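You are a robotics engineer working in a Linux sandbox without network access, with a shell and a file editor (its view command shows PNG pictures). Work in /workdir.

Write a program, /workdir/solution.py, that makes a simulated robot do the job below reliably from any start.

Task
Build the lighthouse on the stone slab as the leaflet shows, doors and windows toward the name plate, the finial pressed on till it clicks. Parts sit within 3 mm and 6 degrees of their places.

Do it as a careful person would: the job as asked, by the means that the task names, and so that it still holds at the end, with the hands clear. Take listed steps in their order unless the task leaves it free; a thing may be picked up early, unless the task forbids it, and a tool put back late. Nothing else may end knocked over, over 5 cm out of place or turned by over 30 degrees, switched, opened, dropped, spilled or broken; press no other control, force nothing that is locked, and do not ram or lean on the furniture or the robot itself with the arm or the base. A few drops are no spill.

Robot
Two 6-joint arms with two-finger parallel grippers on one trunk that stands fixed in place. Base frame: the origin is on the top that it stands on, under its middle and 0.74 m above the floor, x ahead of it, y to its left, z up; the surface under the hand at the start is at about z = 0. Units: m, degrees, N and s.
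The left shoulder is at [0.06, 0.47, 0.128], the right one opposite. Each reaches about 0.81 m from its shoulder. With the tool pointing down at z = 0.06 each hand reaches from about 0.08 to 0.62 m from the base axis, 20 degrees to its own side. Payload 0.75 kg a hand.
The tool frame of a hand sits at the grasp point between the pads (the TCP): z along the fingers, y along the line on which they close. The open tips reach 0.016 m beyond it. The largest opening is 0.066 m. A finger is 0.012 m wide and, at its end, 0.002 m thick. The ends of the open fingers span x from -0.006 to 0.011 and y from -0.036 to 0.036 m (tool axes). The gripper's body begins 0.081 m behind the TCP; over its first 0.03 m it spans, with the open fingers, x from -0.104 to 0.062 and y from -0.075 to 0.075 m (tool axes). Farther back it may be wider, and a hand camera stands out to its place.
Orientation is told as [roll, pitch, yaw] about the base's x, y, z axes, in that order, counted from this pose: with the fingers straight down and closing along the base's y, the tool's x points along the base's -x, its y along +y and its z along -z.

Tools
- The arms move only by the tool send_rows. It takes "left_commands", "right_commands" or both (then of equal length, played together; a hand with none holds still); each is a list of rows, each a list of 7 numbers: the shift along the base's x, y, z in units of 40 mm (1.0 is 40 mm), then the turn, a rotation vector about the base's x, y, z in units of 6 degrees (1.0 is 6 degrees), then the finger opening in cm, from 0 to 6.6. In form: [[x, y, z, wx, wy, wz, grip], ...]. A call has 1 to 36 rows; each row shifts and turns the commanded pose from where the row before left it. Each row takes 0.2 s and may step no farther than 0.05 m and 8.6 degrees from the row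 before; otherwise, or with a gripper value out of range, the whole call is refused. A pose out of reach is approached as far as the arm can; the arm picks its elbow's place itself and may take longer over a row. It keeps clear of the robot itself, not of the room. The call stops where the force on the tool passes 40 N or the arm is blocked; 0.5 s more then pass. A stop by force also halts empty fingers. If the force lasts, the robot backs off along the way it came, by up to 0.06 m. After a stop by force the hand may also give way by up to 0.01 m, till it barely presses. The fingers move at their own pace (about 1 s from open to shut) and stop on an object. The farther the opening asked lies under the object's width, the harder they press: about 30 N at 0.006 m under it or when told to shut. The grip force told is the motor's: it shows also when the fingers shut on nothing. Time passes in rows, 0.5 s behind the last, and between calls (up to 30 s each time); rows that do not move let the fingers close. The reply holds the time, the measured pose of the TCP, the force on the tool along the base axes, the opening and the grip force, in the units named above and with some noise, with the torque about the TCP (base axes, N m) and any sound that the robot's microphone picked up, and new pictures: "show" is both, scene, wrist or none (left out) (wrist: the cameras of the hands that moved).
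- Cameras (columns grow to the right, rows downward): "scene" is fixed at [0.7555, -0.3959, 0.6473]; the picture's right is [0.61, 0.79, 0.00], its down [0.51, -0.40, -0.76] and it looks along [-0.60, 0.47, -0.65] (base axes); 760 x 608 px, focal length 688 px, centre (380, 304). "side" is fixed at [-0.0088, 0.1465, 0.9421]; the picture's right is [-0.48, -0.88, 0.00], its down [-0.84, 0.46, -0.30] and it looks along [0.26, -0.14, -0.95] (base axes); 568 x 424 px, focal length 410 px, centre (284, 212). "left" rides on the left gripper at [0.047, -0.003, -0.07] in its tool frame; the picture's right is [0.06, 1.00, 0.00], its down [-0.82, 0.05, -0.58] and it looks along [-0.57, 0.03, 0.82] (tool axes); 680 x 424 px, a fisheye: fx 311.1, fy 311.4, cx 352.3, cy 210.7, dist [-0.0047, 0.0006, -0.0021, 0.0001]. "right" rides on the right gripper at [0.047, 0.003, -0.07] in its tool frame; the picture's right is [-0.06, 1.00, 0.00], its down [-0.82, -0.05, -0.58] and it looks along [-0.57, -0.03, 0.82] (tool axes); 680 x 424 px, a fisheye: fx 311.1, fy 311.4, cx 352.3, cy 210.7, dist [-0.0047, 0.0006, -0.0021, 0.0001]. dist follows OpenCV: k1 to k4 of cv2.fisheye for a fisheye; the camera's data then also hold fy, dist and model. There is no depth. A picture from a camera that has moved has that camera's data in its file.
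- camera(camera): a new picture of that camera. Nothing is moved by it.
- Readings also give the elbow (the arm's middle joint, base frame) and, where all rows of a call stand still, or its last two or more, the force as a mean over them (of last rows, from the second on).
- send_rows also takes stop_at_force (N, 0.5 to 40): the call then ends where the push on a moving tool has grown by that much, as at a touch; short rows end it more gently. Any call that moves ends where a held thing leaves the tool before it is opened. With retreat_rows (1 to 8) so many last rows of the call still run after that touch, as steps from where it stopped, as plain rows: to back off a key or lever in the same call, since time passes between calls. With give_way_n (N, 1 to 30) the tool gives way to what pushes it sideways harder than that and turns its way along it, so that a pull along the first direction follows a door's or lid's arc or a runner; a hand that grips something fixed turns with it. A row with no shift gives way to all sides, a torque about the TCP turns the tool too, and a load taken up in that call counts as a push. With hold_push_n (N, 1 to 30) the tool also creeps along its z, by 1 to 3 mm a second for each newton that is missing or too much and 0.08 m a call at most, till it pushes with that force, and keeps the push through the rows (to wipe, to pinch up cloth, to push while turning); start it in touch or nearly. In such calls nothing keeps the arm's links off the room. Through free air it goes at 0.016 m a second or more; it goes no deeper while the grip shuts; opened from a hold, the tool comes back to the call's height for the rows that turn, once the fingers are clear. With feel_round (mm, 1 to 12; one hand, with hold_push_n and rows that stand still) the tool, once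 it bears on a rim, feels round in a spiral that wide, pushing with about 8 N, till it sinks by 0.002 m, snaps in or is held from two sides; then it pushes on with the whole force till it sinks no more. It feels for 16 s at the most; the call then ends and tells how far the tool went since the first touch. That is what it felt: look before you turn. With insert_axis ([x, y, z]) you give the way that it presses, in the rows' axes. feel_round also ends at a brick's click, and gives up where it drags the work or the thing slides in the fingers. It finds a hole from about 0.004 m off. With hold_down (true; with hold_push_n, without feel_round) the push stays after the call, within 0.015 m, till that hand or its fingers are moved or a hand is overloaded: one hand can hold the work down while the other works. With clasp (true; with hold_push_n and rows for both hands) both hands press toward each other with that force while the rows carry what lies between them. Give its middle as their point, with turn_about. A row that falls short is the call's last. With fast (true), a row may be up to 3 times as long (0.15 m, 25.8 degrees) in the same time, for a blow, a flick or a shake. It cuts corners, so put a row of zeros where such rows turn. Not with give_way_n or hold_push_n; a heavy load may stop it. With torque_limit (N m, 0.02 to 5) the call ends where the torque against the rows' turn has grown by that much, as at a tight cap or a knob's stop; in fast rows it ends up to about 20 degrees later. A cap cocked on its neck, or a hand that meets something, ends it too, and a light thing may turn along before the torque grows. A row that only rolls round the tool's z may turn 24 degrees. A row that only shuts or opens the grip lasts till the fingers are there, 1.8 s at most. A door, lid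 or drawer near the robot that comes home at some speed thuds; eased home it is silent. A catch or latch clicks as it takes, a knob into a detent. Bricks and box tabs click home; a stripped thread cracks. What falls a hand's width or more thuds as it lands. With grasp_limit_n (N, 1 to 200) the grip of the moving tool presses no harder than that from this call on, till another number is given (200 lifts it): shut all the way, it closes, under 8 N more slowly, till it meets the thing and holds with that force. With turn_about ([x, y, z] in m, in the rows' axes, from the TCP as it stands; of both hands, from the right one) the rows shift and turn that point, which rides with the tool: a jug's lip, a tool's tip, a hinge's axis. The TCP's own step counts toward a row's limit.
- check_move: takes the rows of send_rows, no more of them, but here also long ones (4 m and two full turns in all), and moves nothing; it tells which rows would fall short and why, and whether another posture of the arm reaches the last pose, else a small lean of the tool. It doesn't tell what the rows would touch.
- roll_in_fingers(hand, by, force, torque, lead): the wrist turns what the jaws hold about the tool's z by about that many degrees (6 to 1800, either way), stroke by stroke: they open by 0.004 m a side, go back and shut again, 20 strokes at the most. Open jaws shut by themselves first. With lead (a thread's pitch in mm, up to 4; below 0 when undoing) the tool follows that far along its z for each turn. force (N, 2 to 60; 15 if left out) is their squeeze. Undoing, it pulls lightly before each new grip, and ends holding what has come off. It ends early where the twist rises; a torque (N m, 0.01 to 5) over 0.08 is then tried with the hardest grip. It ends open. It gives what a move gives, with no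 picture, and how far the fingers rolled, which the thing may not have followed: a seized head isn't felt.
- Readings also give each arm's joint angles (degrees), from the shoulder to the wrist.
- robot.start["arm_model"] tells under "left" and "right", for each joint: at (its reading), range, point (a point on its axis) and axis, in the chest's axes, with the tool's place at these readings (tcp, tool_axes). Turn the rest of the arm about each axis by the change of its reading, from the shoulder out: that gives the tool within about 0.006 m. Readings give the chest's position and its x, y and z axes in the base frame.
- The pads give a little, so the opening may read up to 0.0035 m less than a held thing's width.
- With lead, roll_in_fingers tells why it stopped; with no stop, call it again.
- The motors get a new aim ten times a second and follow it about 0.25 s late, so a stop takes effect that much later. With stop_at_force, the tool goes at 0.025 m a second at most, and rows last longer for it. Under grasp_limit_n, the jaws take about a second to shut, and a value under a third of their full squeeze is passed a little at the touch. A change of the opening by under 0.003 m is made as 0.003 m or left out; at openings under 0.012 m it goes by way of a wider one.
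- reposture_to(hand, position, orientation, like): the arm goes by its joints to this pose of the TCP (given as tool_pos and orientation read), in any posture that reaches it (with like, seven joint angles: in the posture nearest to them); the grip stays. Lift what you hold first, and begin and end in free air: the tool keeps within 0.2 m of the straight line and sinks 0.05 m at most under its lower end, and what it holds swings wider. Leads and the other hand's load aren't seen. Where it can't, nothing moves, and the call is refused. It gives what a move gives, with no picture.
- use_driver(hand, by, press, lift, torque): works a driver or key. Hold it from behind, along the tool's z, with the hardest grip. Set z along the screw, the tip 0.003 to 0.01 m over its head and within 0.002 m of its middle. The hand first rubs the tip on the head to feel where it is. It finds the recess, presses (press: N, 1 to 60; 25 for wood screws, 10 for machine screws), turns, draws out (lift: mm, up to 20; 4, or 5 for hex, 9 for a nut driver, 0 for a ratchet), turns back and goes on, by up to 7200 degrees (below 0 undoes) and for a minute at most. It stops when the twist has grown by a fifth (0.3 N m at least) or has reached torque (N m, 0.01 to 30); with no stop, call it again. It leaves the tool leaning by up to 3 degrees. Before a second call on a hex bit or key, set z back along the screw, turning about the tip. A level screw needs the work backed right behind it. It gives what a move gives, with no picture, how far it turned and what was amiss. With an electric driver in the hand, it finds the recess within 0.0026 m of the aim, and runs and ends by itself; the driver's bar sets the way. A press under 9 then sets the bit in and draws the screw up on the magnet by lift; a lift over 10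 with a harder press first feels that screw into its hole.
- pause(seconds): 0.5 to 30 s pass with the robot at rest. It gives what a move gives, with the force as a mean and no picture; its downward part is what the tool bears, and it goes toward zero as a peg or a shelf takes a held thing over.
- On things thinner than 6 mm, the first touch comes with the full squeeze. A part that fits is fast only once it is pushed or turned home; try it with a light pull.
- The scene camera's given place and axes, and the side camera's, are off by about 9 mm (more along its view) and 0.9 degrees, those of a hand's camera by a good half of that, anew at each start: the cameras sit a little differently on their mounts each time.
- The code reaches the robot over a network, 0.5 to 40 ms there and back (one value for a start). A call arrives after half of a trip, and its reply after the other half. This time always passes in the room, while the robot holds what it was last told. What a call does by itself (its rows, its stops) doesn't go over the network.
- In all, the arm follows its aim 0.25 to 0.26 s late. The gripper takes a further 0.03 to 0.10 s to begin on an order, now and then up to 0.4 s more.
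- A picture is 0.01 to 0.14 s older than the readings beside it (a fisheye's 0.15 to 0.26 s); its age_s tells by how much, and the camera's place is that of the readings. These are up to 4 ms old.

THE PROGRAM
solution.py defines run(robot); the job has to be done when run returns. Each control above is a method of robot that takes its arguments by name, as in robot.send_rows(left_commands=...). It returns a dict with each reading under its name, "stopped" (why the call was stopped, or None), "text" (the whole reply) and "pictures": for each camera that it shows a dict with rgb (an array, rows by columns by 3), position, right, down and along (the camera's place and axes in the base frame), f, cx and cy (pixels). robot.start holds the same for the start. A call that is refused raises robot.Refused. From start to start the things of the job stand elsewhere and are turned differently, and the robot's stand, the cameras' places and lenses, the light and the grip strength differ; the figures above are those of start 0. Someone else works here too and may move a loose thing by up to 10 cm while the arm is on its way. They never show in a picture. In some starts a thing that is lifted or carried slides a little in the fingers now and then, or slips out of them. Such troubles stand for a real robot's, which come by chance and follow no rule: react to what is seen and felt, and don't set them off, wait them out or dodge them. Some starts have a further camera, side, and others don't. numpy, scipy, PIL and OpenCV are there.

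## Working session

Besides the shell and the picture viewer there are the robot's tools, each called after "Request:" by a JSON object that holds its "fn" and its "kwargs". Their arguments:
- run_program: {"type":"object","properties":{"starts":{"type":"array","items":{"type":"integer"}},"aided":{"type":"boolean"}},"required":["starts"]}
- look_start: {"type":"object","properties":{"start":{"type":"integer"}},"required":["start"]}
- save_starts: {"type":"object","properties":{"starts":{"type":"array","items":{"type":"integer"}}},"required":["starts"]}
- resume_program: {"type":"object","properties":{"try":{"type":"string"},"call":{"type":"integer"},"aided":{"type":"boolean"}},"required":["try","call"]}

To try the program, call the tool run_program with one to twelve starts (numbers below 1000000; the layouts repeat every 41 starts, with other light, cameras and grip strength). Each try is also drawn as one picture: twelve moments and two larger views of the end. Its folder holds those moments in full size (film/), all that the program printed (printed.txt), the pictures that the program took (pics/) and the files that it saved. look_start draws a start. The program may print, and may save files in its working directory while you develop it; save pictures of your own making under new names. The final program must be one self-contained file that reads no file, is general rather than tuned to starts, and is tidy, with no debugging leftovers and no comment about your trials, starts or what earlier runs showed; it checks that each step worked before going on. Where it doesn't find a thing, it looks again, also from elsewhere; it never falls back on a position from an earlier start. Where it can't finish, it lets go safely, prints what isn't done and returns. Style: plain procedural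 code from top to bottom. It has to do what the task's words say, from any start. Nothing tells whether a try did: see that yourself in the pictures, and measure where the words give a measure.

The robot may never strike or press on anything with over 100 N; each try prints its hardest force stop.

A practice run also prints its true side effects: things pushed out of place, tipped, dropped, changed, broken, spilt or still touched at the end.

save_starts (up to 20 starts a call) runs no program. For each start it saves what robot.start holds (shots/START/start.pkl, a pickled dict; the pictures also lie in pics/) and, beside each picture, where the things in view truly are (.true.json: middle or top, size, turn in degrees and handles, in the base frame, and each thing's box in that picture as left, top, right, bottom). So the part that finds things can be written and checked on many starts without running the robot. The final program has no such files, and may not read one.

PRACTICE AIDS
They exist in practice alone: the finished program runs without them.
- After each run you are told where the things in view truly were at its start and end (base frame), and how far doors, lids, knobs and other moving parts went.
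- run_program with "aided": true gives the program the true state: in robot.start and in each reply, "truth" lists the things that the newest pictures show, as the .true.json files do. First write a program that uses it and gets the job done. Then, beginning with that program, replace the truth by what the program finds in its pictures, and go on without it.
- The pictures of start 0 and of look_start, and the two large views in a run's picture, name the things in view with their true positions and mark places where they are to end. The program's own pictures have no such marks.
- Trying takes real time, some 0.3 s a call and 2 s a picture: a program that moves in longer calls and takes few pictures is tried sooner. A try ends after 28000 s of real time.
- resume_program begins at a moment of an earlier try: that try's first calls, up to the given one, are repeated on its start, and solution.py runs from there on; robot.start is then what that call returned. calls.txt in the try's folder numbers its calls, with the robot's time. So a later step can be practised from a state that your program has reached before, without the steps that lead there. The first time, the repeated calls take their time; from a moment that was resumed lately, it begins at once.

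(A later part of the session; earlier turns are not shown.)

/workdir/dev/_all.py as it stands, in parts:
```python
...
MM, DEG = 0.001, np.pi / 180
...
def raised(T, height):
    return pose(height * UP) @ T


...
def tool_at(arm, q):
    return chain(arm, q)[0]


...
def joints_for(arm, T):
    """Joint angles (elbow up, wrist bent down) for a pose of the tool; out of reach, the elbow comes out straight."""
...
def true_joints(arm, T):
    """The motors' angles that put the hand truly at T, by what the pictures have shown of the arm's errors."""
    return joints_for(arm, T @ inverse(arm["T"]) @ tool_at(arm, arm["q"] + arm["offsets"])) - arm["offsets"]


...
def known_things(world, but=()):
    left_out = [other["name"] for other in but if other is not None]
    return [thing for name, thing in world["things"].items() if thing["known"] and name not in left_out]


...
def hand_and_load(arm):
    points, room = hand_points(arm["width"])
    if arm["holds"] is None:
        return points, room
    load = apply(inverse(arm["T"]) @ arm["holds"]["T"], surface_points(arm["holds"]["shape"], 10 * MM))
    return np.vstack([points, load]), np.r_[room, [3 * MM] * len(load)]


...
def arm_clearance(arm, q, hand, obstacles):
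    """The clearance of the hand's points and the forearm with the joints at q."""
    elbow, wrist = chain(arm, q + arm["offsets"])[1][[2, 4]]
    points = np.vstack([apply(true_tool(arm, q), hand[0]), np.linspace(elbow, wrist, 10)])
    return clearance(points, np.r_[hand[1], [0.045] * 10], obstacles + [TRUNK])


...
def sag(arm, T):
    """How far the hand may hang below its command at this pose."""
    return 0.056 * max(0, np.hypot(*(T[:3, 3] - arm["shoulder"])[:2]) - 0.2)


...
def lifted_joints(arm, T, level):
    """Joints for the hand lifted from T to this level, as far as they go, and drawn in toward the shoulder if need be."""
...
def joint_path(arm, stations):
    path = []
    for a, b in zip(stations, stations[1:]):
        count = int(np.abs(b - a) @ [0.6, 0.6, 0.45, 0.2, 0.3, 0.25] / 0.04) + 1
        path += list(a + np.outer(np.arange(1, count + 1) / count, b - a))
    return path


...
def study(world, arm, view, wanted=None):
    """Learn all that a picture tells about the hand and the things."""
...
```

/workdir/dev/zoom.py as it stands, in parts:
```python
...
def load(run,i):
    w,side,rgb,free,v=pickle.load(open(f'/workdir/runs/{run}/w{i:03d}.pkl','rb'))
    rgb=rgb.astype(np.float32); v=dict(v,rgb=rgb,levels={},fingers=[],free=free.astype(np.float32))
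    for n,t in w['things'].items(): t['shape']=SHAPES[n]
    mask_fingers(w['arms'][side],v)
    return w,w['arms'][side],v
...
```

```bash
cd /workdir/dev && cat p8_search.py; cat p4_models.py
```

```text
# ---------------------------------------------------------------- finding things

def tones(rgb):
    """Brightness and two measures of hue, on a log scale."""
    logs = np.log(np.asarray(rgb, np.float32) + 10)
    return logs.mean(-1), logs[..., 0] - logs[..., 1], logs[..., 2] - logs[..., 1]


def paint_map(view, paint):
    """For each pixel, how well it passes for this paint in light or shade."""
    if paint not in view:
        (light, red, blue), (full, red0, blue0) = tones(cv2.GaussianBlur(view["rgb"], (0, 0), 0.7)), tones(PALETTE[paint])
        low, high = BRIGHTNESS.get(paint, (-0.7, 0.3))
        hue = np.hypot(red - red0, blue - blue0) / (0.05 + 0.22 * np.hypot(red0, blue0))
        view[paint] = np.exp(-0.5 * hue ** 2 - 0.5 * ((light - full - (light - full).clip(low, high)) / 0.08) ** 2).astype(np.float32)
    return view[paint]


def balance_colours(arm, view):
    """Set the camera's gains so that the grey table comes out as in the palette."""
    pixels = view["rgb"][(view["free"] > 0) & (rays_of(view, pixel_grid(view))[..., 2] < -0.75)]
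    grey = np.median(pixels[np.hypot(*tones(pixels)[1:]) < 0.25], axis=0)
    for _ in range(4):
        grey = np.median(pixels[np.abs(np.log((pixels + 1) / grey)).max(1) < 0.2], axis=0)
    gain = PALETTE["table"] / grey
    arm["gain"] = arm["gain"] * gain
    view.update(rgb=np.float32(view["rgb"] * gain), levels={})


def find_leaflet(world, views):
    """Place the leaflet's stand where it covers the most paper, and the least table, in these pictures."""
    leaflet, samples = world["things"]["leaflet"], []
    for view in views:
        papery = np.tanh(8 * (paint_map(view, "paper") - paint_map(view, "table"))) - paint_map(view, "tray")
        pixels = pixel_grid(view, 10)
        pixels = pixels[in_sight(view, pixels)]
        samples.append((view["T"][:3, 3], rays_of(view, pixels), sample(cv2.blur(papery, (9, 9)), pixels)))

    def uncovered(place):
        back, stand = inverse(upright(*place[:2], 0, place[2])), leaflet["shape"]["solids"][0]
        return -sum(papery[hit_block(stand, apply(back, eye), rays @ back[:3, :3].T)[0] < 9].sum() for eye, rays, papery in samples)

    best = min((differential_evolution(uncovered, [(0, 0.8), (-0.6, 0.6), (yaw - 1, yaw + 1)], popsize=10, seed=0, polish=False, tol=0.003)
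                for yaw in np.arange(0, 360, 90) * DEG), key=lambda result: result.fun)
    if -best.fun > 100:
        T = upright(*best.x[:2], 0, best.x[2])
        believe(world, leaflet, T, resting(T, 10 * MM))


def ground_under(world, xy, thing):
    """Height of the table, tray or slab that a thing would rest on at this spot."""
    for name, height in GROUNDS.items():
        base = world["things"][name]
        if base["known"] and thing["name"] in PARTS and (np.abs(apply(inverse(base["T"]), [*xy, 0])[:2]) < base["shape"]["high"][:2]).all():
            return height
    return 0.0


def others_of(world, thing):
    """The known things that don't move along with this one."""
    return [other for other in known_things(world, [thing]) if not (other["built"] and thing["name"] == "slab")]


def blobs(world, view, thing, count):
    """Spots, not taken by other things, where a patch of the thing's colour and size stands out from the ground."""
    cell, size, others = 3.5 * MM, thing["shape"]["high"] - thing["shape"]["low"], others_of(world, thing)
    level = min(size[2] / 2, 0.02) + 3 * MM
    points = np.stack(np.meshgrid(np.arange(0, 0.75, cell), np.arange(-0.55, 0.55, cell), [level], indexing="ij"), -1)[:, :, 0]
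    pixels, eye = project(view, points), view["T"][:3, 3]
    shown, seen = in_sight(view, pixels), np.zeros(points.shape[:2], np.float32)
    index = np.full(shown.shape, -2)
    index[shown] = cast(others, eye, unit(points[shown] - eye))[3]
    grounds = [-1] + [i for i, other in enumerate(others) if other["name"] in GROUNDS and thing["name"] in PARTS]
    for ground in grounds:
        values = sum(sample(paint_map(view, paint), pixels[index == ground]) for paint in KEY_PAINTS[thing["name"]].split())
        seen[index == ground] = (values - np.median(np.r_[values, 0])) * (1 if ground >= 0 else 0.7)
    sigma = min(size[:2]) / cell / 3
    score = cv2.GaussianBlur(seen, (0, 0), sigma) - 0.7 * cv2.GaussianBlur(seen, (0, 0), 2 * sigma)
    peaks = (score == cv2.dilate(score, np.ones((int(2 * sigma) + 3,) * 2))) & (score > 0.015) & np.isin(index, grounds + [-2])
    return list(points[peaks][np.argsort(-score[peaks])][:count, :2])


def overlaps(world, body):
    """Whether a part would reach into another one."""
    others = [other for other in known_things(world) if other["score"] and other["name"] not in (body["name"], *GROUNDS)]
    points = np.vstack([apply(body["T"], surface_points(body["shape"], 6 * MM)), middle(body)])
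    points = np.vstack([points, (points + middle(body)) / 2])
    return body["name"] in PARTS and clearance(points[points[:, 2] > 0], np.zeros((points[:, 2] > 0).sum()), others) < -1.7 * MM


def attitudes(thing, pitch):
    """Poses over the origin in which a thing may rest: standing (pitch 0), lying (90) or upside down (180)."""
    high, R = thing["shape"]["high"], about("y", pitch * DEG)
    rest = pose((high[0] if pitch == 90 else high[2] / 2) * UP - R[:, 2] * high[2] / 2, R)
    if pitch == 90 or thing["name"] == "slab":
        turns = 360
    else:
        turns = 1 if is_round(thing) else 180
    return [upright(0, 0, 0, yaw * DEG) @ rest for yaw in range(-90, turns - 90, 15)]


def near_pose(view, body, others, radius):
    """The shift over the table, up to radius, that best puts a body's edges on those in a coarse picture, and its merit."""
    pixel = np.linalg.norm(middle(body) - view["T"][:3, 3]) / view["focal"][0]
    factor = int(np.clip(size_of(body) / pixel / 45, 1, 8))
    coarse = shrunk(view, factor)
    edges = expected_edges(coarse, [body], others, 5.0)
    if len(edges["local"]) < 8:
        return 0, body["T"]
    steps = np.arange(-radius, radius, 2.5 * factor * pixel)
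    shifts = np.stack(np.meshgrid(steps - steps.mean(), steps - steps.mean(), [0]), -1).reshape(-1, 3)
    merit = edge_merit(coarse, edges, project(coarse, apply(body["T"], edges["local"]) + shifts[:, None]), 1)[1]
    merit = merit.max(-1).sum(-1) / (len(edges["local"]) + 25)
    return merit.max(), pose(shifts[merit.argmax()]) @ body["T"]


def resting(T, sideways):
    """How uncertain the pose of a thing that rests on level ground is."""
    return [sideways, sideways, 0.3 * MM, *[0.2 * DEG if abs(T[2, 2]) > 0.9 else 3 * DEG] * 2, 15 * DEG]


def share_in_sight(view, body):
    return in_sight(view, project(view, apply(body["T"], surface_points(body["shape"], size_of(body) / 5)))).mean()


def plainness(view, body):
    """How fully and how large the picture shows a fitted body, from 0 to 1. Glass shows only from near and from the side."""
    ray = middle(body) - view["T"][:3, 3]
    pixels, slant = view["focal"][0] * size_of(body) / np.linalg.norm(ray), np.linalg.norm(np.cross(unit(ray), body["T"][:3, 2]))
    large = min(1, pixels / 55, slant / 0.4) ** 3 if body["name"] == "lantern" else min(1, pixels / 30)
    return large * min(1, body["edges"] / 60) * min(1, share_in_sight(view, body) / 0.7)


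def match_from(world, arm, view, thing, T, sigma, frame=None):
    """A body like the thing, fitted to the picture from a guess at its pose, with a score for how convincing that is."""
    body, lever = dict(thing, T=T, rest=T), adjoint(inverse(arm["T"]) @ T)
    cov = spread(T, sigma, frame) + lever @ world["cov"][arm["rows"], arm["rows"]] @ lever.T * (sigma[0] > 5 * MM and thing["name"] in GROUNDS)
    scale = view["focal"][0] / np.linalg.norm(middle(body) - view["T"][:3, 3])
    reaches = [reach for reach in (24, 16, 12, 8, 4) if reach < scale * min(size_of(body) / 8, 3 * sigma[0])]
    fit(view, [body], others_of(world, thing), [body], cov, reaches + [3, 2, 2])
    body["score"] = body["support"] * plainness(view, body)
    return body


def best_of(matches):
    return max([*matches, dict(score=0)], key=lambda match: match["score"])


def best_match(world, arm, view, thing):
    """The most convincing sight of a thing anywhere on the table in this picture."""
    others, spots, matches = others_of(world, thing), blobs(world, view, thing, 4), []
    radius = size_of(thing) * (0.45 if thing["name"] == "lantern" else 0.25)
    for pitch in thing["pitches"]:
        guesses = [near_pose(view, dict(thing, T=pose((*spot, ground_under(world, spot, thing))) @ way), others, radius)
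                   for spot in spots for way in attitudes(thing, pitch)]
        guesses = [T for _, T in sorted(guesses, key=lambda guess: -guess[0])[:10] if not overlaps(world, dict(thing, T=T))]
        matches += [match_from(world, arm, view, thing, T, resting(T, 20 * MM)) for T in guesses[:4]]
    return best_of(match for match in matches if not overlaps(world, match))


def adopt(world, arm, view, thing, match):
    """Take a match as the thing's new place. The slab takes along what is built on it."""
    riders = [(part, inverse(thing["T"]) @ part["T"]) for part in known_things(world) if part["built"] and thing["name"] == "slab"]
    turn = about("z", yaw_of(match["T"] @ inverse(match["rest"])))
    believe(world, thing, pose((*match["T"][:2, 3], match["rest"][2, 3]), turn @ match["rest"][:3, :3]), resting(match["rest"], 0.1))
    thing.update(score=match["score"], faced=False)
    update(world, arm, view, [thing], (100, 3, 2), match["matches"])
    for part, T in riders:
        attach(world, part, thing, T, NUDGE / 2)


def blur_of(world, arm, view, thing):
    """By how many pixels a thing may lie off its expected place in the picture."""
    link = np.zeros((6, len(world["cov"])))
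    link[:, thing["rows"]], link[:, arm["rows"]] = np.eye(6), -adjoint(inverse(arm["T"]) @ thing["T"])
    ray = (middle(thing) - view["T"][:3, 3]) @ thing["T"][:3, :3]
    across = np.cross(unit(ray), link[:3].T).T
    return np.sqrt(np.trace(across @ world["cov"] @ across.T)) / np.linalg.norm(ray) * view["focal"][0]


def track(world, arm, view):
    """Fit all known things that the picture shows. One that should be in plain sight but isn't there loses its score."""
    for thing in world["things"].values():
        thing.update(edges=0, support=0)
    chosen = [thing for thing in known_things(world) if thing["name"] != "leaflet" and share_in_sight(view, thing) > 0.15]
    saved = [mover["T"] for mover in world["movers"]], [each["offsets"] for each in world["arms"].values()], world["cov"]
    while chosen:
        reach = 4 + 3 * max(blur_of(world, arm, view, thing) for thing in chosen)
        update(world, arm, view, chosen, [r for r in (48, 32, 20, 12, 7) if r < 1.4 * reach] + [4, 2])
        failed = [thing for thing in chosen if thing["support"] < ENOUGH and thing["edges"]]
        if not failed:
            break
        for thing in failed:
            thing["score"] *= plainness(view, thing) < 0.7
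        chosen = [thing for thing in chosen if thing["support"] >= ENOUGH]
        for mover, T in zip(world["movers"], saved[0]):
            mover["T"] = T
        for each, offsets in zip(world["arms"].values(), saved[1]):
            each["offsets"] = offsets
        world["cov"], view["T"] = saved[2], arm["T"] @ arm["mount"]
    for thing in chosen:
        if plainness(view, thing) > 0.7:
            thing["score"] = max(thing["score"], thing["support"] * plainness(view, thing))


def search(world, arm, view, names, wanted=None):
    """Look in a picture for those of these things that aren't surely found, and for a better fit of the wanted one."""
    for thing in map(world["things"].get, names):
        if not thing["built"] and not is_held(world, thing) and (thing["score"] < SURE or thing is wanted):
            match = best_match(world, arm, view, thing)
            rival = thing["support"] * plainness(view, thing) if thing is wanted else thing["score"]
            if match["score"] > max(FOUND.get(thing["name"], 0.35), 1.15 * rival):
                adopt(world, arm, view, thing, match)


def find_pane(world, arm, view, part):
    """If the picture shows a standing part's door or windows, turn its believed pose so that they lie there."""
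    panes = [solid["edges"].reshape(-1, 3) for solid in part["shape"]["solids"] if "edges" in solid and PAINTS[solid["paint"]] == "blue"]
    local = np.array([(x, pane[:, 1].min() + MM, z) for pane in panes for x in np.linspace(pane[:, 0].min(), pane[:, 0].max(), 8)[1:-1]
                      for z in np.linspace(pane[:, 2].min(), pane[:, 2].max(), 6)[1:-1]])
    poses = np.array([part["T"] @ upright(0, 0, 0, yaw * DEG) for yaw in range(0, 360, 3 if is_round(part) else 180)])
    points, eye = np.array([apply(T, local) for T in poses]), view["T"][:3, 3]
    pixels, rays = project(view, points), unit(points - eye)
    depth = cast(known_things(world), eye, rays.reshape(-1, 3))[0].reshape(points.shape[:2])
    shown = in_sight(view, pixels) & (depth > np.linalg.norm(points - eye, axis=-1) - 8 * MM) & ((rays * poses[:, None, :3, 1]).sum(-1) > 0.25)
    _, red, blue = tones(sample(view["rgb"], pixels))
    evidence = (shown * (blue - red).clip(0, 0.4)).mean(1)
    if evidence.max() > 0.15:
        attach(world, part, part, inverse(part["T"]) @ poses[evidence.argmax()], [0, 0, 0, 0, 0, 4 * DEG])
        update(world, arm, view, [part], (4, 3, 2))
        part["faced"] = True


def check_load(world, arm, view):
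    """Refit what the hand holds from several guesses, in case it has slid or swung in the fingers."""
    part, pads = arm["holds"], arm["T"] @ pose(PAD)
    kept = match_from(world, arm, view, part, part["T"], [0.7 * MM] * 3 + [DEG] * 3)
    guesses = [raised(pads @ pose(R=about("y", swing * DEG)) @ inverse(pads) @ part["T"], -drop * MM)
               for drop, swing in SLIDES[:4 if kept["support"] > 2 * ENOUGH else None]]
    slid = max((match_from(world, arm, view, part, T, SLIP, pads) for T in guesses), key=lambda match: match["support"])
    if slid["support"] > max(1.25 * kept["support"], 1.4 * ENOUGH):
        attach(world, part, arm, inverse(arm["T"]) @ slid["T"], np.zeros(6))
        doubt_grip(world, arm, 0.7)


def study(world, arm, view, wanted=None):
    """Learn all that a picture tells about the hand and the things."""
    if arm["holds"] is not None:
        check_load(world, arm, view)
    track(world, arm, view)
    search(world, arm, view, [*GROUNDS, *SEARCH_ORDER], wanted)
    for part in known_things(world):
        if has_front(part) and part["score"] and part["T"][2, 2] > 0.9 and not part["faced"]:
            find_pane(world, arm, view, part)


def look(world, arm, wanted=None):
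    study(world, arm, take_view(world, arm), wanted)


def look_at(world, point, azimuth, distance, slant):
    """Have whichever hand can do it most easily look at a point, in about this direction."""
    (points, room), obstacles, options = hand_points(WIDEST), known_things(world), []
    for arm in world["arms"].values():
        for turn in (0, -20, 20, -40, 40):
            for lean in (0, -15, 15):
                T = camera_pose(arm, point, distance, azimuth + turn * DEG, slant + lean * DEG)
                merit = ease(arm, [T], (points, room + 15 * MM), obstacles) - (abs(turn) + abs(lean)) / 70 - 0.4 * arm["parked"]
                options.append((merit, arm, T))
    merit, arm, T = max(options, key=lambda option: option[0])
    if merit > -5:
        take_turn(world, arm)
        travel(world, arm, T)
        open_wide(world, arm)
        look(world, arm)


def find(world, thing, everywhere=True):
    """Look for a thing where it was and where the others are, from three sides. If that fails, distrust all that is believed
    of the loose parts and look all over the table, for the thing in any attitude. Tells whether it was found."""
    near = [each["T"][:3, 3] * [1, 1, 0] for each in (thing, *map(world["things"].get, list(GROUNDS)[::-1])) if each["T"][:3, 3].any()]
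    far = [np.array([x, y, 0]) for y in (-0.1, 0.1, -0.35, 0.35) for x in (0.2, 0.5)]
    for spots, azimuths in ((near, (0, -120, 120)), (near + far, (60, -60, 180)))[:1 + everywhere]:
        if spots is not near and not thing["score"] and thing["name"] in PARTS:
            thing["pitches"] = PITCHES
            for part in map(world["things"].get, PARTS):
                if not part["built"]:
                    part.update(known=False, score=0)
        for azimuth in azimuths:
            for spot in spots:
                if not thing["score"]:
                    look_at(world, spot, azimuth * DEG, 0.28 if thing["name"] in PARTS else 0.36, 35 * DEG)
    return thing["score"] > 0


def find_front(world, part):
    """Look round a standing part till its door or window has been seen."""
    for turn in (90, -90, 0, 180):
        if has_front(part) and part["score"] and part["T"][2, 2] > 0.9 and not part["faced"]:
            look_at(world, middle(part), yaw_of(part["T"]) + turn * DEG, 0.2, 50 * DEG)


def survey(world):
    """Get to know the hands' errors and the table, first from high above and then tray by tray."""
    arms, things, views = list(world["arms"].values()), world["things"], []
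    for arm in arms:
        calibrate_camera(world, arm)
        send(world, arm, [raised(arm["command"], HIGH - arm["T"][2, 3])])
    for arm in arms:
        views.append((arm, take_view(world, arm)))
        balance_colours(*views[-1])
    for arm in arms:
        side = np.sign(arm["shoulder"][1])
        travel(world, arm, camera_pose(arm, np.array([0.34, 0.17 * side, 0]), 0.4, 90 * DEG * side, 0))
    for arm in arms:
        view = take_view(world, arm)
        views.append((arm, view))
        balance_colours(arm, view)
        if things["slab"]["known"] and (match := best_match(world, arm, view, things["slab"]))["score"] > 0.3:
            update(world, arm, view, [things["slab"]], (100, 3, 2), match["matches"])
        track(world, arm, view)
        search(world, arm, view, GROUNDS)
    for arm, view in views:
        view["T"] = true_tool(arm, view["q"]) @ arm["mount"]
    find_leaflet(world, [view for _, view in views])
    for arm, view in views[2:]:
        view["T"] = arm["T"] @ arm["mount"]
        study(world, arm, view)
    for tray in (things["tray"], things["other tray"]):
        if tray["known"]:
            look_at(world, tray["T"][:3, 3], 0, 0.28, 35 * DEG)


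# ---------------------------------------------------------------- the kit (mm; each thing's origin is under its middle)

def walls(x, y, thickness, height, paint):
    return ([box(-x, x, *sorted((s * y, s * (y - thickness))), 0, height, paint) for s in (-1, 1)]
            + [box(*sorted((s * x, s * (x - thickness))), thickness - y, y - thickness, 0, height, paint) for s in (-1, 1)])


def hoop(inner, outer, low, high, paint):
    return lathe([(r, z, paint) for r, z in ((inner, low), (outer, low), (outer, high), (inner, high), (inner, low))])


def drum(radius, spigot, paint, pane=None):
    solids = [lathe([(0, 0, paint), (radius, 0, paint), (radius - 1.7, 36.2, paint), (spigot, 36.2, "wood"),
                     (spigot, 43.4, "wood"), (spigot - 0.6, 44, "wood"), (0, 44, "wood")])]
    if pane:
        half, low, high, proud = pane
        solids.append(block([(x, y - radius + z / 18, z) for x in (-half, half) for y in (-proud, 2) for z in (low, high)], "blue"))
    return shape(*solids)


SLAB_RIM = ((-89.7, 29), (-57, 59.3), (68.3, 59.3), (89.5, 39.2), (89.5, -36.2), (67.1, -59.5), (-61.6, -59.5), (-89.7, -39.4))
ROUND_PAD, SQUARE_PAD, BOLLARD = (-37, 8), (45, 22), (48, -36)
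TRAY_FLOOR, RIDGE = 5, (32, 265)
TRAY = shape(box(-104, 104, -111, 111, 0, TRAY_FLOOR, "tray"), *walls(104.9, 112.2, 4.1, 15.1, "tray"))
SHAPES = {
    "slab": shape(block([(x, y, z) for x, y in SLAB_RIM for z in (0, 24)], "stone"), box(-57, 13, -54, -36, 24, 24.3, "plate"),
                  block([(SQUARE_PAD[0] + a * (23.6 - c), SQUARE_PAD[1] + b * (15.5 - c), z) for a in (-1, 1) for b in (-1, 1)
                         for c, z in ((0, 24), (0, 31), (0.4, 31.4))], "wood"),
                  lathe([(23, 24, "wood"), (23, 30.9, "wood"), (22.5, 31.4, "wood"), (0, 31.4, "wood")], ROUND_PAD),
                  lathe([(4.8, 24, "black"), (4.8, 44.8, "black"), (3.6, 46, "black"), (0, 46, "black")], BOLLARD)),
    "tray": TRAY,
    "other tray": TRAY,
    "leaflet": shape(block([(x, y, z) for x in (-210, 210) for y, z in ((-96, 0), (96, 0), RIDGE)], "paper")),
    "cottage": shape(*walls(28, 20, 4, 32, "white"), box(-5, 5, -20.2, -19, 0.5, 22, "blue"),
                     *[box(x - 5, x + 5, -20.2, -19, 12, 22, "blue") for x in (-17, 17)]),
    "roof": shape(block([(x, y, z) for x in (-29.9, 29.9) for y, z in ((-23, 7.8), (-23, 14.9), (0, 30.9), (23, 14.9), (23, 7.8))], "red"),
                  box(-23.5, 23.5, -15.5, 15.5, 0, 7.8, "red")),
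    "life ring": shape(lathe([(5.2, 0, "orange"), (12.7, 0, "orange"), (14.5, 1.8, "orange"), (14.5, 8, "orange"), (12.7, 9.8, "orange"),
                              (6.1, 9.8, "orange"), (5.2, 8.8, "shadow"), (5.2, 0, "shadow")])),
    "door drum": drum(28.8, 20.9, "white", (6.4, 2, 24.4, 0.6)),
    "wide red drum": drum(26.7, 19, "red"),
    "window drum": drum(24.8, 16.9, "white", (4.8, 13.2, 27.4, 1.1)),
    "narrow red drum": drum(22.7, 14.9, "red"),
    "gallery": shape(lathe([(0, 0, "black"), (27.9, 0, "black"), (27.9, 12.7, "black"), (14.1, 12.7, "brass"), (14.1, 20.8, "brass"),
                            (10, 20.8, "brass"), (9.2, 19.9, "shadow"), (9.2, 12.7, "black"), (0, 12.7, "black")]),
                     hoop(26, 27.9, 21.1, 22.7, "black")),
    "lamp": shape(lathe([(0, 0, "yellow"), (8.8, 0, "yellow"), (8.8, 19.5, "yellow"), (7.3, 19.5, "bulb"), (7, 24.2, "bulb"),
                         (4.1, 26.9, "bulb"), (0, 26.9, "bulb")])),
    "lantern": shape(lathe([(13.2, 0, "haze"), (17.7, 0, "rim"), (17.7, 1.6, "glint"), (16.9, 1.6, "smoke"), (14.6, 1.6, "glass"),
                            (14.6, 34.2, "smoke"), (17.7, 34.2, "rim"), (17.7, 35.8, "glint"), (16.9, 35.8, "smoke"),
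                            (13.2, 35.8, "haze"), (13.2, 0, "haze")])),
    "dome": shape(lathe([(0, 0, "green"), (13, 0, "green"), (13, 7.1, "green"), (20.9, 7.1, "green"), (20.9, 14.9, "green"), (6.4, 26.6, "green"),
                         (2.85, 26.6, "brass"), (2.85, 32.3, "brass"), (2, 33.1, "brass"), (0, 33.1, "brass")])),
    "finial": shape(lathe([(r, z, "mirror") for r, z in ((0, 0), (7, 0), (7, 14.7), (4.9, 19.4), (2.3, 21), (0, 21))])),
}

TRUNK = dict(shape=shape(lathe([(0, 0, "black"), (55, 0, "black"), (55, 900, "black"), (0, 900, "black")])), T=np.eye(4))


def jaws(width, whole=False):
    """The finger blades at this opening, in the tool's frame; whole adds the fingers' thick ends."""
    pieces = [[(x, y, 15.8) for x in (-2.1, 7.9) for y in (0, 1.55)] + [(x, y, -25) for x in (-16.2, 16.1) for y in (3.7, 19.2)]]
    if whole:
        pieces += [[(x, y, -25) for x in (-17, 17) for y in (3.7, 20)] + [(x, y, -50) for x in (-27, 22) for y in (5.5, 29)],
                   [(x, y, z) for x, z in ((19, -42), (26, -45), (29, -52), (24, -80), (-24, -80), (-28, -48)) for y in (4.5, 31)]]
    return shape(*[block([(x, s * (y + width / 2 / MM), z) for x, y, z in piece], "finger") for piece in pieces for s in (-1, 1)])


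PARTS = list(SHAPES)[4:]
GROUNDS = {"slab": 24 * MM, "tray": TRAY_FLOOR * MM, "other tray": TRAY_FLOOR * MM}
SEARCH_ORDER = ("roof", "wide red drum", "narrow red drum", "door drum", "window drum", "gallery", "dome", "cottage", "life ring",
                "lamp", "finial", "lantern")
PITCHES = (0, 90, 180)
FOUND = {"lantern": 0.3, "finial": 0.4}
KEY_PAINTS = dict(zip(SHAPES, ("stone", "tray", "tray", "paper", "white", "red", "orange", "white", "red", "white", "red", "black",
                               "yellow bulb", "smoke", "green", "brass")))
BRIGHTNESS = dict(stone=(-0.35, 0.15), black=(-0.6, 0.25), white=(-0.25, 0.4), paper=(-0.4, 0.3), table=(-0.45, 0.25), brass=(-0.9, 0.6))



def is_round(thing):
    return "profile" in thing["shape"]["solids"][0]


def has_front(thing):
    return thing["name"] in ("cottage", "door drum", "window drum")
```

```bash
cd /workdir && cat dev/x_dbg.py | head -150; cat dev/x_rec.py; grep -n "V8[6-9]\|V9[0-4]" runs/024_start4/log.txt | head -3
```

```text
_LOG=open('log.txt','w'); _W={}; _TRUTH={}
def log(*a): print(*a,file=_LOG); _LOG.flush()
_NAMES={'stone slab':'slab','black gallery':'gallery','yellow lamp':'lamp','clear lantern':'lantern','green dome':'dome','white cottage':'cottage','red roof':'roof','orange life ring':'life ring','brass finial':'finial','lighthouse leaflet':'leaflet'}
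def _tname(t): return _NAMES.get(t['name'],t['name'])
def _rel(world,part):
    b=world['things'][STEPS[part['name']]['base']]
    return difference(part['T'],seat_of(world,part,yaw_of(part['T'])))*SC if b['known'] else None
_study=study; _n=[0]
def study(world,arm,view,wanted=None):
    before=arm['T']; pb=_W.get('part') and _W['part']['T']; t0=time.process_time(); sc0={n:t['score'] for n,t in world['things'].items()}
    pickle.dump((dict({k:v for k,v in world.items() if k not in('robot','things','movers','arms')},**_slim(world)),arm['side'],view['rgb'].clip(0,255).round().astype(np.uint8),view['free']>0,{k:view[k] for k in('T','dist','focal','centre')}),open(f'w{_n[0]:03d}.pkl','wb'))
    _study(world,arm,view,wanted)
    r=world['robot']; tr={_tname(t):t for t in r.last.get('truth',[])}
    for n,t in tr.items():
        o=_TRUTH.get(n)
        if o and np.linalg.norm(np.subtract(t['centre'],o['centre']))>.004 and not (n==_W.get('part',{}).get('name') and _W.get('stage') not in('close_on','look_at')): log('    !! MOVED',n,np.array(o['centre'])*1e3,np.array(t['centre'])*1e3,'tilt',t['tilt'],'since V',o['v'])
        t['v']=_n[0]
    _TRUTH.update(tr)
    im=view['rgb'][...,::-1].clip(0,255).astype(np.uint8).copy()
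    for t in known_things(world):
        e=t.get('matches')
        if not t.get('edges') or e is None: continue
        ok=e['merit']>.2
        for u,f,m in zip(e['pixel'],e['found'],ok): cv2.circle(im,tuple(u.round().astype(int).tolist()),1,(0,255,0) if m and np.linalg.norm(u-f)<1 else (255,0,255),-1)
    im=np.ascontiguousarray(im[::-1,::-1]); p=_W.get('part')
    cv2.putText(im,f"{_n[0]} {p and p['name']} {_W.get('stage')}",(90,416),0,.6,(0,255,255),1); cv2.imwrite(f'v{_n[0]:03d}.jpg',im)
    s=f"  V{_n[0]} {arm['side'][0]} t{r.t:.0f} c{r.n} hand{difference(arm['T'],before)*SC}"
    if p and p['known']:
        b=world['things'][STEPS[p['name']]['base']]
        s+=f" part{difference(p['T'],pb)*SC} {p.get('support',0):.2f}/{p.get('edges')} base {b.get('support',0):.2f}/{b.get('edges')}"
        if b['known'] and np.abs(_rel(world,p)[:2]).max()<30: s+=f" REL{_rel(world,p)}"
        if p['name'] in tr: s+=f" err{(middle(p)-tr[p['name']]['centre'])*1e3} tilt{tr[p['name']]['tilt']}"+(f" yaw{wrap(yaw_of(p['T'])/DEG-tr[p['name']]['yaw'],360):.0f}" if has_front(p) else '')
    log(s,['LOST '+n for n,t in world['things'].items() if sc0[n] and not t['score']] or '',f'{time.process_time()-t0:.1f}s'); _n[0]+=1
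def _slim(world):
    for t in world['things'].values(): t.pop('matches',None)
    return {k:world[k] for k in('things','movers','arms')}
_adopt=adopt
def adopt(world,arm,view,thing,match):
    old=thing['score']; _adopt(world,arm,view,thing,match); tr={_tname(t):t for t in world['robot'].last.get('truth',[])}; t=tr.get(thing['name']) or _TRUTH.get(thing['name'])
    log('    adopt',thing['name'],f"{old:.2f}>{match['score']:.2f}",middle(thing)*1e3,f"up{thing['T'][2,2]:.1f}",f"err{(middle(thing)-t['centre'])*1e3} tilt{t['tilt']}" if t else '')
_cl=check_load
def check_load(world,arm,view):
    b=arm['holds']['T']; _cl(world,arm,view)
    if arm['holds']['T'] is not b: log('    !! SLID',arm['holds']['name'],difference(arm['holds']['T'],b)*SC)
_tr=take_readings
def take_readings(world,r):
    held=[a['holds'] for a in world['arms'].values()]; _tr(world,r)
    extra=[l for l in r['text'].split('\n') if not l.startswith(('left_','right_','chest','t:','left joints allow','right joints allow','stops so far'))]
    if extra: log('    !! c',world['robot'].n,[e[:70] for e in extra])
    for h,a in zip(held,world['arms'].values()):
        if h is not None and a['holds'] is None: log('    !! DROPPED',h['name'],a['width'])
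_send=send
def send(world,arm,commands,**k):
    r=_send(world,arm,commands,**k)
    if _W.get('stage')=='press_home': log('      p',arm['T'][:3,3]*1e3,rotvec(arm['T'][:3,:3]@tool_axes(0,0))/DEG,arm['force'])
    return r
_steer=steer
def steer(world,arm,body,error):
    b=body['T']; r=_steer(world,arm,body,error)
    log('      s',error*SC,'->',difference(body['T'],b)*SC,'F',arm['force'],'' if r else 'STOP')
    return r
def _staged(f):
    def g(world,*a,**k):
        old=_W.get('stage'); _W['stage']=f.__name__
        for x in a:
            if isinstance(x,dict) and x.get('name') in PARTS: _W['part']=x
        t0=time.process_time(); r=f(world,*a,**k); arm=a[0] if a and isinstance(a[0],dict) and 'side' in a[0] else None
        log(' ',f.__name__,_W.get('part',{}).get('name'),'=>',r if isinstance(r,(bool,np.bool_,float,str)) or r is None else (r['arm']['side'],round(r['merit'],2),'tilt',round(np.arctan2(-r['grip'][2,0],-r['grip'][2,2])/DEG)) if isinstance(r,dict) and 'merit' in r else type(r).__name__,f"w{arm['width']*1e3:.1f} q{(arm['q']/DEG).round()}" if arm else '',f'{time.process_time()-t0:.1f}s')
        _W['stage']=old; return r
    return g
for _f in 'detour_for close_on fit_in see_on_seat set_down travel press_home carry look_at survey inspect'.split():
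    if _f in globals(): globals()[_f]=_staged(globals()[_f])

_close=close_on
def close_on(world,part,plan):
    tilt=lambda T: round(np.arctan2(-T[2,0],-T[2,2])/DEG)
    log(f"PLAN {part['name']} {plan['arm']['side']} {plan['merit']:.1f} pick {tilt(part['T']@plan['grip'])} place {tilt(plan['goal']@plan['grip'])} w{plan['width']*1e3:.0f} open{plan['opening']*1e3:.0f} to",plan['goal'][:3,3]*1e3)
    return _close(world,part,plan)
_run=run
def run(robot):
    try: _run(Recorder(robot))
    except Exception: print(traceback.format_exc()); log(traceback.format_exc())
    print('calls/pics',_n[0],'cpu',round(time.process_time()))


import pickle, time, traceback
class Recorder:
    def __init__(s,robot): s.r=robot; s.start=robot.start; s.Refused=robot.Refused; s.n=0; s.t=0; s.pics=0
    def __getattr__(s,k):
        def call(**kw):
            r=getattr(s.r,k)(**kw); s.n+=1; s.pics+=len(r.get('pictures') or ()); s.last=r; s.t=r.get('t',getattr(s,'t',0)); return r
        return call
np.set_printoptions(precision=1,suppress=True,linewidth=200)
SC=np.array([1e3]*3+[1/DEG]*3)
487:  V86 r t1024 c626 hand[-0.   0.1 -0.1 -0.   0.   0. ] part[-0.1  0.1  0.   0.3  0.3 -0. ] 0.41/221 base 0.00/0 err[ 6.4 -2.8 -0.8] tilt2  4.0s
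489:  V87 r t1037 c630 hand[-0.1 -0.4 -0.1  0.  -0.1 -0. ] part[ 0.  -0.6  0.2 -0.  -0.2 -0. ] 0.44/221 base 0.39/327 REL[ 2.3 -1.6 23.5 -1.6  2.   0. ] err[ 6.9 -2.5 -0.4] tilt3  2.3s
499:  V88 r t1047 c641 hand[ 0.2  0.2  0.1  0.1  0.  -0. ] part[ 0.1  0.2  0.2  0.1  0.1 -0. ] 0.42/221 base 0.35/334 REL[ 0.4 -0.5 12.7  0.  -0.   0. ] err[ 7.5 -2.8 -1.2] tilt0  2.7s
```

```bash
cd /workdir && awk '/^  V88 /{f=1} /^  V96 /{f=0} f' runs/024_start4/log.txt | grep -v "^    s \|^    p " | cut -c1-330
```

```text
  V88 r t1047 c641 hand[ 0.2  0.2  0.1  0.1  0.  -0. ] part[ 0.1  0.2  0.2  0.1  0.1 -0. ] 0.42/221 base 0.35/334 REL[ 0.4 -0.5 12.7  0.  -0.   0. ] err[ 7.5 -2.8 -1.2] tilt0  2.7s
      s [-0.2  0.3 -1.5  0.   0.   0. ] -> [-0.7  0.6  0.4  0.  -0.1  0.1] F [4.  4.5 0.5] 
      s [ 0.2 -0.1 -1.5  0.   0.   0. ] -> [ 0.1  0.8 -0.5  0.1 -0.1 -0. ] F [6.1 9.8 2.9] 
      s [ 0.1 -0.6 -1.5  0.   0.   0. ] -> [ 0.1 -0.5 -3.7 -0.1  0.1 -0.2] F [ 6.7 10.3  2.2] 
      s [ 0.1 -0.3 -1.5  0.   0.   0. ] -> [-0.1 -0.  -1.2 -0.  -0.   0.2] F [ 6.9 10.5  2.8] 
      s [ 0.1 -0.3 -0.4  0.   0.   0. ] -> [-0.4 -0.5  0.2  0.  -0.1 -0. ] F [6.9 8.5 1.9] 
      s [ 0.3 -0.  -0.4  0.   0.   0. ] -> [-0.3 -0.3 -0.  -0.  -0.   0.1] F [7.2 8.9 2.5] 
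      s [ 0.5  0.2 -0.4  0.   0.   0. ] -> [ 0.4 -0.  -0.5 -0.  -0.   0. ] F [4.5 7.1 1.6] 
      s [ 0.3  0.2 -0.4  0.   0.   0. ] -> [0.1 0.  0.1 0.1 0.  0. ] F [3.1 5.1 0.7] 
      s [ 0.2  0.2 -0.4  0.   0.   0. ] -> [ 0.2  0.3  0.1  0.  -0.1 -0. ] F [3.7 6.8 1.7] 
      s [ 0.1 -0.  -1.5  0.   0.   0. ] -> [ 0.2  0.2 -1.1  0.1 -0.1 -0. ] F [5.6 8.1 2.5] 
      s [-0.1 -0.2 -1.5  0.   0.   0. ] -> [-0.3 -0.1 -2.8 -0.1  0.1  0.1] F [6.3 7.6 3.4] 
      s [ 0.1 -0.  -2.5  0.   0.   0. ] -> [ 0.1 -0.2 -3.3 -0.   0.1 -0. ] F [5.8 8.5 3.3] 
  V89 r t1059 c655 hand[-0.  -0.1 -0.1  0.   0.   0. ] part[-0.1 -0.  -0.1  0.1  0.1  0. ] 0.43/221 base 0.45/216 REL[-0.3 -0.1  0.2  0.3 -0.  -0. ] err[ 7.9 -2.5 -0.6] tilt0  2.5s
  fit_in dome => True w40.4 q[ 55.  35.  50.  23.  77. -53.] 8.3s
  V90 r t1067 c660 hand[ 0. -0.  0.  0.  0. -0.] part[-0.1 -0.1  0.   0.   0.   0. ] 0.54/164 base 0.39/133 REL[-0.1  0.  -0.   0.   0.   0. ] err[ 6.8 -2.3 -0.6] tilt0  1.8s
  see_on_seat dome => None w65.6 q[ 54.  35.  40.  24.  87. -50.] 3.3s
  carry dome => True  22.8s
  detour_for finial => ('left', np.float64(4.94), 'tilt', 5)  32.4s
PLAN finial left 4.9 pick 5 place 5 w21 open26 to [318.2 313.4  11.8]
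  travel finial => True w65.6 q[  9.   1.  70.   1. 110.   9.] 0.1s
  travel finial => True w66.0 q[-70.  63.  25.  -2.  91.  40.] 1.1s
  V91 l t1121 c667 hand[-0.   0.4  0.4  0.1 -0.  -0.1] part[ 0.3 -0.3 -0.   0.   0.1  0.7] 0.68/39 base 0.00/0 err[ 6.1 -2.7  0.1] tilt88  2.0s
      s [ -1.   -5.4 -20.   -0.6  -1.    0.7] -> [ -0.7  -4.8 -17.9  -0.7  -0.8   0.7] F [ 2.  -2.6  2.7] 
      s [-0.2 -0.6 -9.4 -0.  -0.4  0.1] -> [ 0.6 -1.9 -7.  -0.3 -0.1  0.1] F [-0.1  0.   2. ] 
      s [-0.7  0.7 -3.8  0.2 -0.3  0.1] -> [-0.9  1.1 -5.5  0.1  0.1  0. ] F [ 0.9 -1.1  2.8] 
  V92 l t1128 c673 hand[ 0.1 -0.1  0.   0.  -0.1 -0.1] part[-0.  -0.  -0.   0.   0.   0.2] 0.58/45 base 0.00/0 err[ 6.1 -2.7  0.1] tilt88  2.4s
      s [ -0.1   0.1 -17.    0.   -0.3   0.3] -> [ -0.3   0.3 -15.8  -0.1  -0.1   0.1] F [0.2 1.5 1.5] 
      s [ 0.1 -0.2 -4.3  0.1 -0.2  0.2] -> [-0.1 -0.4 -4.   0.  -0.   0. ] F [ 1.1 -1.2  2.5] 
      s [ 0.2  0.1 -1.1  0.1 -0.2  0.2] -> [ 0.1 -0.7 -1.9 -0.1 -0.1  0. ] F [ 2.7 -6.   5.2] 
      s [ 0.1  0.6  0.   0.2 -0.2  0.2] -> [ 0.  -0.  -0.1  0.  -0.   0. ] F [ 2.  -6.2  5.1] 
      s [ 0.1  0.6  0.   0.2 -0.2  0.2] -> [ 0.1  0.  -0.1 -0.  -0.   0. ] F [ 3.8 -9.   6.4] 
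      s [ 0.   0.6  0.   0.2 -0.2  0.2] -> [-0.  -0.  -0.   0.   0.   0.1] F [ 4.3 -9.5  7.9] 
      s [ 0.   0.6  0.   0.2 -0.2  0.1] -> [-0.1  0.1 -0.1 -0.1 -0.1  0. ] F [  4.4 -12.6   7.6] 
  close_on finial => True  5.8s
    !! SLID finial [-0.3 -0.7  0.3 18.9 -7.3  3.9]
    !! MOVED lantern tray [ 331. -169.    8.] [ 329. -165.    8.] tilt 0 since V 92
  V93 l t1139 c684 hand[ 0.1 -0.7  0.1 -0.  -0.1  0. ] part[-0.3 -1.7 -0.2 18.7 -8.   5. ] 0.43/66 base 0.00/0 err[ 6.4 -3.9 -0.4] tilt90  0.6s
    !! c 685 ['left hand out of reach, approached as far as the arm can: row 5 (row 5']
    !! c 686 ['heard: thud']
    !! c 687 ['stopped in row 5 (left hand): the force on the tool passed its limit a']
  travel finial => False w20.4 q[-59.  26. 106. -22.  37.  64.] 1.6s
  travel finial => True w20.4 q[-16.  14. 113. -26.  63. 110.] 0.1s
    !! MOVED wide red drum [299.  17.  82.] [473.  36.  25.] tilt 93 since V 93
    !! MOVED window drum [299.  17. 118.] [473.  78.  24.] tilt 93 since V 93
    !! MOVED narrow red drum [299.  17. 154.] [365. 161.  24.] tilt 172 since V 93
    !! MOVED gallery [299.  17. 180.] [367. 194.  27.] tilt 90 since V 93
    !! MOVED lamp [300.  17. 195.] [389. 268.  14.] tilt 90 since V 93
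    !! MOVED lantern [300.  17. 199.] [380. 229.  27.] tilt 111 since V 93
    !! MOVED dome [300.  17. 227.] [402. 317.  26.] tilt 90 since V 93
    !! MOVED cottage [295. 100.  40.] [305. 111.  47.] tilt 12 since V 93
    !! MOVED roof [295. 101.  65.] [310. 113.  70.] tilt 12 since V 93
  V94 l t1160 c690 hand[ 0.1  1.1 -1.6 -0.2 -0.1 -0.2] part[ 0.1  0.9 -1.7 -0.3 -0.1  0.6] 0.44/68 base 0.00/0 err[ 8.3 -2.5 -0.6] tilt92  0.8s
      s [  0.7  -0.6 -26.2  -0.4  -0.5   0.4] -> [  1.1  -0.3 -19.5  -0.5  -1.4   0.5] F [ 1.  -0.2  1.6] 
      s [ -0.   -0.4 -10.6  -0.    0.6  -0.1] -> [  0.5  -0.  -10.4   0.    0.    0.1] F [ 0.  -0.7  2.6] 
      s [-0.4 -0.4 -2.3 -0.   0.6 -0.1] -> [ 0.9 -0.4 -2.5 -0.   0.1  0.2] F [0.1 0.1 2.9] 
      s [-0.9 -0.1 -0.4  0.   0.   0. ] -> [-0.5  0.1 -0.5  0.  -0.   0. ] F [ 1.2 -0.9  2.6] 
      s [-0.6 -0.2 -0.4  0.   0.   0. ] -> [-1.   0.4 -1.1  0.1 -0.   0.1] F [0.  0.1 3.2] 
      s [ 0.  -0.4 -1.5  0.   0.   0. ] -> [ 0.5 -0.3 -1.2 -0.  -0.1  0.1] F [1.3 0.4 2.5] 
      s [-0.2 -0.1 -2.5  0.   0.   0. ] -> [-0.8 -0.9 -2.6  0.   0.  -0.1] F [1.7 1.  4.9] 
  V95 l t1171 c702 hand[-0.1  0.3  0.2  0.1  0.1 -0. ] part[-0.5 -0.5 -0.  -0.2 -0.6 -2.5] 0.60/44 base 0.00/0 err[ 8.8 -1.3 -0.1] tilt85 ['LOST roof', 'LOST window drum'] 3.5s
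  set_down finial => None w66.0 q[-14.  13. 113. -26.  64. 111.] 6.3s
  carry finial => True  46.5s
PLAN finial left 5.1 pick -35 place 54 w14 open24 to [305.7  15.3 236.4]
  travel finial => True w66.0 q[-27.  37.  80.  -3. 101.  -9.] 0.1s
```

```bash
cd /workdir && cat dev/zoom.py; cat dev/mk.py; cat dev/t_plan.py; cat dev/ed.py; cat dev/mv.py; sed -n '680,692p' runs/024_start4/calls.txt | cut -c1-400
```

```text
from viz import *
def load(run,i):
    w,side,rgb,free,v=pickle.load(open(f'/workdir/runs/{run}/w{i:03d}.pkl','rb'))
    rgb=rgb.astype(np.float32); v=dict(v,rgb=rgb,levels={},fingers=[],free=free.astype(np.float32))
    for n,t in w['things'].items(): t['shape']=SHAPES[n]
    mask_fingers(w['arms'][side],v)
    return w,w['arms'][side],v
if __name__=='__main__':
    ims=[]; size=int(sys.argv[1]); name=sys.argv[2]
    for a in sys.argv[3:]:
        run,idx=a.split(':')
        for i in map(int,idx.split(',')):
            w,arm,v=load(run,i); track(w,arm,v); roi=roi_of(v,w['things'][name],size=size)
            ims+=[overlay(v,[],roi=roi,size=260,text=str(i)),overlay(v,[t for t in known_things(w) if t['name']!='leaflet'],roi=roi,size=260)]
    mont(ims,6,'/workdir/v/a.jpg')
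import glob,sys,types
def load(upto=9):
    src=''.join(open(f).read() for f in sorted(glob.glob('/workdir/dev/p[0-9]_*.py')) if int(f.split('/p')[-1][0])<=upto)
    if open('/workdir/dev/_all.py').read()!=src: open('/workdir/dev/_all.py','w').write(src)
    return src
if __name__=='__main__':
    open('/workdir/solution.py','w').write(load()+''.join(open(f).read() for f in sys.argv[1:]))
from viz import *
import time,os; os.chdir('/workdir'); sys.path.insert(0,'/workdir')
import lib0
class Fake: pass
def make(s):
    r=Fake(); r.start=lib0.start(s); w=make_world(r); tr={tname(t):t for t in lib0.truth(s).values()}
    for n,t in tr.items():
        P=upright(*t['centre'][:2],t['foot_top_z'][0] if n in PARTS else 0,t['yaw']*DEG); believe(w,w['things'][n],P,[1e-3]*6); w['things'][n]['score']=1
    return w,tr
def desc(p): return 'NONE' if p is None else f"{p['arm']['side'][0]}{p['merit']:.1f}/{np.arctan2(-(p['goal'] @ p['grip'])[2,0],-(p['goal'] @ p['grip'])[2,2])/DEG if p['goal'] is not None else np.arctan2(-p['grip'][2,0],-p['grip'][2,2])/DEG:.0f}"
for s in map(int,sys.argv[1:] if __name__=="__main__" else []):
    w,tr=make(s); out=f'{s}:'; t0=time.time()
    for n in PARTS:
        part=w['things'][n]
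        if n=='finial' and tr[n]['tilt']>45:
            for way in attitudes(part,90)[::6]:
                part['T']=pose((*tr[n]['centre'][:2],tr[n]['centre'][2]-.007))@way
                p=plan_for(w,part,seats_for(w,part)); out+=' '+(desc(p) if p else '['+desc(detour_for(w,part))+']')
            p=None
        else: p=plan_for(w,part,seats_for(w,part)); out+=' '+(desc(p) if p else '['+desc(detour_for(w,part))+']')
        if n=='dome': out+=' |'
        part['T']=p['goal'] if p else seat_of(w,part,0); part['built']=True
    print(out,f'{time.time()-t0:.0f}s',flush=True)
def sub(p,*pairs):
    s=open(p).read()
    for a,b in pairs:
        assert s.count(a)==1,(p,a,s.count(a)); s=s.replace(a,b)
    open(p,'w').write(s)
def between(p,a,b,new):
    s=open(p).read(); i=s.index(a); j=s.index(b,i) if b else len(s); open(p,'w').write(s[:i]+new+s[j:])
import sys,glob; sys.path.insert(0,'/workdir/dev')
from mont import mont
run=sys.argv[1]; idx=[]
for a in sys.argv[2:]:
    if '-' in a: idx+=range(int(a.split('-')[0]),int(a.split('-')[1])+1)
    else: idx.append(int(a))
f=[x for i in idx for x in glob.glob(f'/workdir/runs/{run}/v{i:03d}.jpg')]
mont(f,3 if len(f)>4 else 2,'/workdir/v/a.jpg',crop=(80,0,600,424))
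680 1135.8 s send_rows
681 1137.1 s send_rows
682 1138.4 s send_rows
683 1139.1 s send_rows
684 1139.2 s camera
685 1143.4 s send_rows
686 1151.1 s send_rows
687 1152.6 s send_rows
688 1159.5 s send_rows
689 1160.2 s send_rows
690 1160.2 s camera
691 1162.2 s send_rows
692 1162.9 s send_rows
```

```bash
cd /workdir/dev && export OMP_NUM_THREADS=1 && cat viz.py | head -20; cat > t_trav.py <<'E'
from zoom import *
w,arm,v=load('024_start4',93); study(w,arm,v)
part=arm['holds']
print(arm['limits']/DEG, arm['links'], arm['shoulder'])
w2,arm2,_=load('024_start4',94)
goal=arm2['T']
hand, obstacles, end = hand_and_load(arm), known_things(w, [arm["holds"]]), true_joints(arm, goal)
print([arm_clearance(arm, q, hand, obstacles) for q in (arm["q"], end)], arm['q']/DEG, end/DEG)
for level in np.arange(min(arm["T"][2, 3], goal[2, 3]), 0.42, 0.03):
    rise, fall = lifted_joints(arm, arm["T"], level), lifted_joints(arm, goal, level)
    path = joint_path(arm, [arm["q"], rise, rise, fall, fall, end])
    c=np.array([arm_clearance(arm, q, hand, obstacles) for q in path])
    cq=np.array([joints_for(arm,raised(tool_at(arm,q),sag(arm,tool_at(arm,q)))) for q in path])
    print(round(level,2),c.min().round(3),c.argmin(),len(path),rise/DEG,fall/DEG,(cq[:,2].min()/DEG).round())
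E
python3 t_trav.py
```

```text
import sys; sys.path.insert(0,'/workdir/dev'); import mk; mk.load()
from _all import *
import pickle, glob
from mont import mont
np.set_printoptions(precision=1,suppress=True,linewidth=200)
SC=np.array([1e3]*3+[1/DEG]*3)
NAMES={'stone slab':'slab','black gallery':'gallery','yellow lamp':'lamp','clear lantern':'lantern','green dome':'dome','white cottage':'cottage','red roof':'roof','orange life ring':'life ring','brass finial':'finial','lighthouse leaflet':'leaflet'}
def tname(t): return ('tray' if t['centre'][1]>0 else 'other tray') if 'tray' in t['name'] else NAMES.get(t['name'],t['name'])
def events(run):
    f=open(f'/workdir/runs/{run}/events.pkl','rb')
    while True:
        try: yield pickle.load(f)
        except (EOFError,pickle.UnpicklingError): return
def roi_of(view,body,m=12,size=None):
    f=body['shape'];c=np.array([(x,y,z) for x in(f['low'][0],f['high'][0]) for y in(f['low'][1],f['high'][1]) for z in(f['low'][2],f['high'][2])])
    u=project(view,apply(body['T'],c));H,W=view['rgb'].shape[:2]
    c=(u.min(0)+u.max(0))/2; s=size or (u.max(0)-u.min(0)).max()/2+m; s=min(s,H/2-1)
    c=np.clip(c,s,(W-s,H-s))
    return int(c[0]-s),int(c[1]-s),int(c[0]+s),int(c[1]+s)
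def overlay(view,chosen,others=[],roi=None,k=1,flip=True,size=None,text=None):
[[-175.   175. ]
 [ -92.8   81.2]
 [  -9.2  166.8]
 [-175.   175. ]
 [-105.   126. ]
 [-175.   175. ]] [0.3 0.3 0.2] [0.1 0.5 0.1]
[np.float64(0.012640343173688215), np.float64(0.03620817725052499)] [-70.8  64.7  26.6  -0.9  89.4  39.1] [-16.1  14.4 113.2 -26.3  63.  109.6]
0.05 -0.024 10 62 [-70.8  64.7  26.6  -0.9  89.4  39.1] [-16.1  14.4 113.2 -26.3  63.  109.6] 22.0
0.08 -0.021 14 67 [-70.8  65.2  19.8  -0.9  95.6  38.8] [-16.1  11.8 111.3 -25.2  66.9 107.3] 12.0
0.11 -0.018 18 66 [-70.7  57.2  29.3  -0.9  94.1  38.9] [-16.1   8.8 108.3 -24.1  72.2 104.3] 23.0
0.14 -0.016 10 71 [-70.7  58.9  20.2  -1.  101.5  38.5] [-16.1   6.5 104.7 -23.3  77.6 101.6] 9.0
0.17 -0.014 11 70 [-70.7  52.3  26.6  -1.  101.6  38.5] [-16.1   4.7 100.7 -22.8  82.8  99.1] 19.0
0.2 -0.013 15 71 [-70.6  47.1  30.2  -1.  103.3  38.5] [-16.1   3.5  96.1 -22.5  88.1  96.6] 22.0
0.23 -0.002 19 78 [-70.6  51.5  16.2  -1.1 112.9  37.9] [-16.1   2.8  91.  -22.4  93.3  94.2] 0.0
0.26 0.001 2 78 [-70.6  47.5  17.3  -1.2 115.8  37.8] [-16.1   2.8  85.4 -22.6  98.5  91.8] 0.0
0.29 -0.0 2 80 [-70.5  44.9  15.6  -1.3 120.   37.5] [-16.1   3.3  79.1 -23.  103.7  89.3] 0.0
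0.32 -0.001 2 75 [-70.4  34.3  27.5  -1.3 118.8  37.7] [-16.1   4.4  72.1 -23.6 109.1  86.7] 19.0
0.35 0.001 2 76 [-70.4  33.7  21.7  -1.5 120.   37.3] [-16.1   6.1  64.1 -24.6 114.6  83.8] 8.0
0.38 -0.019 8 73 [-70.8  64.7  26.6  -0.9  89.4  39.1] [-16.1   8.7  54.9 -26.  120.   80.4] 22.0
0.41 -0.019 7 71 [-70.8  64.7  26.6  -0.9  89.4  39.1] [-16.1  12.5  43.7 -28.3 120.   76.1] 22.0
```

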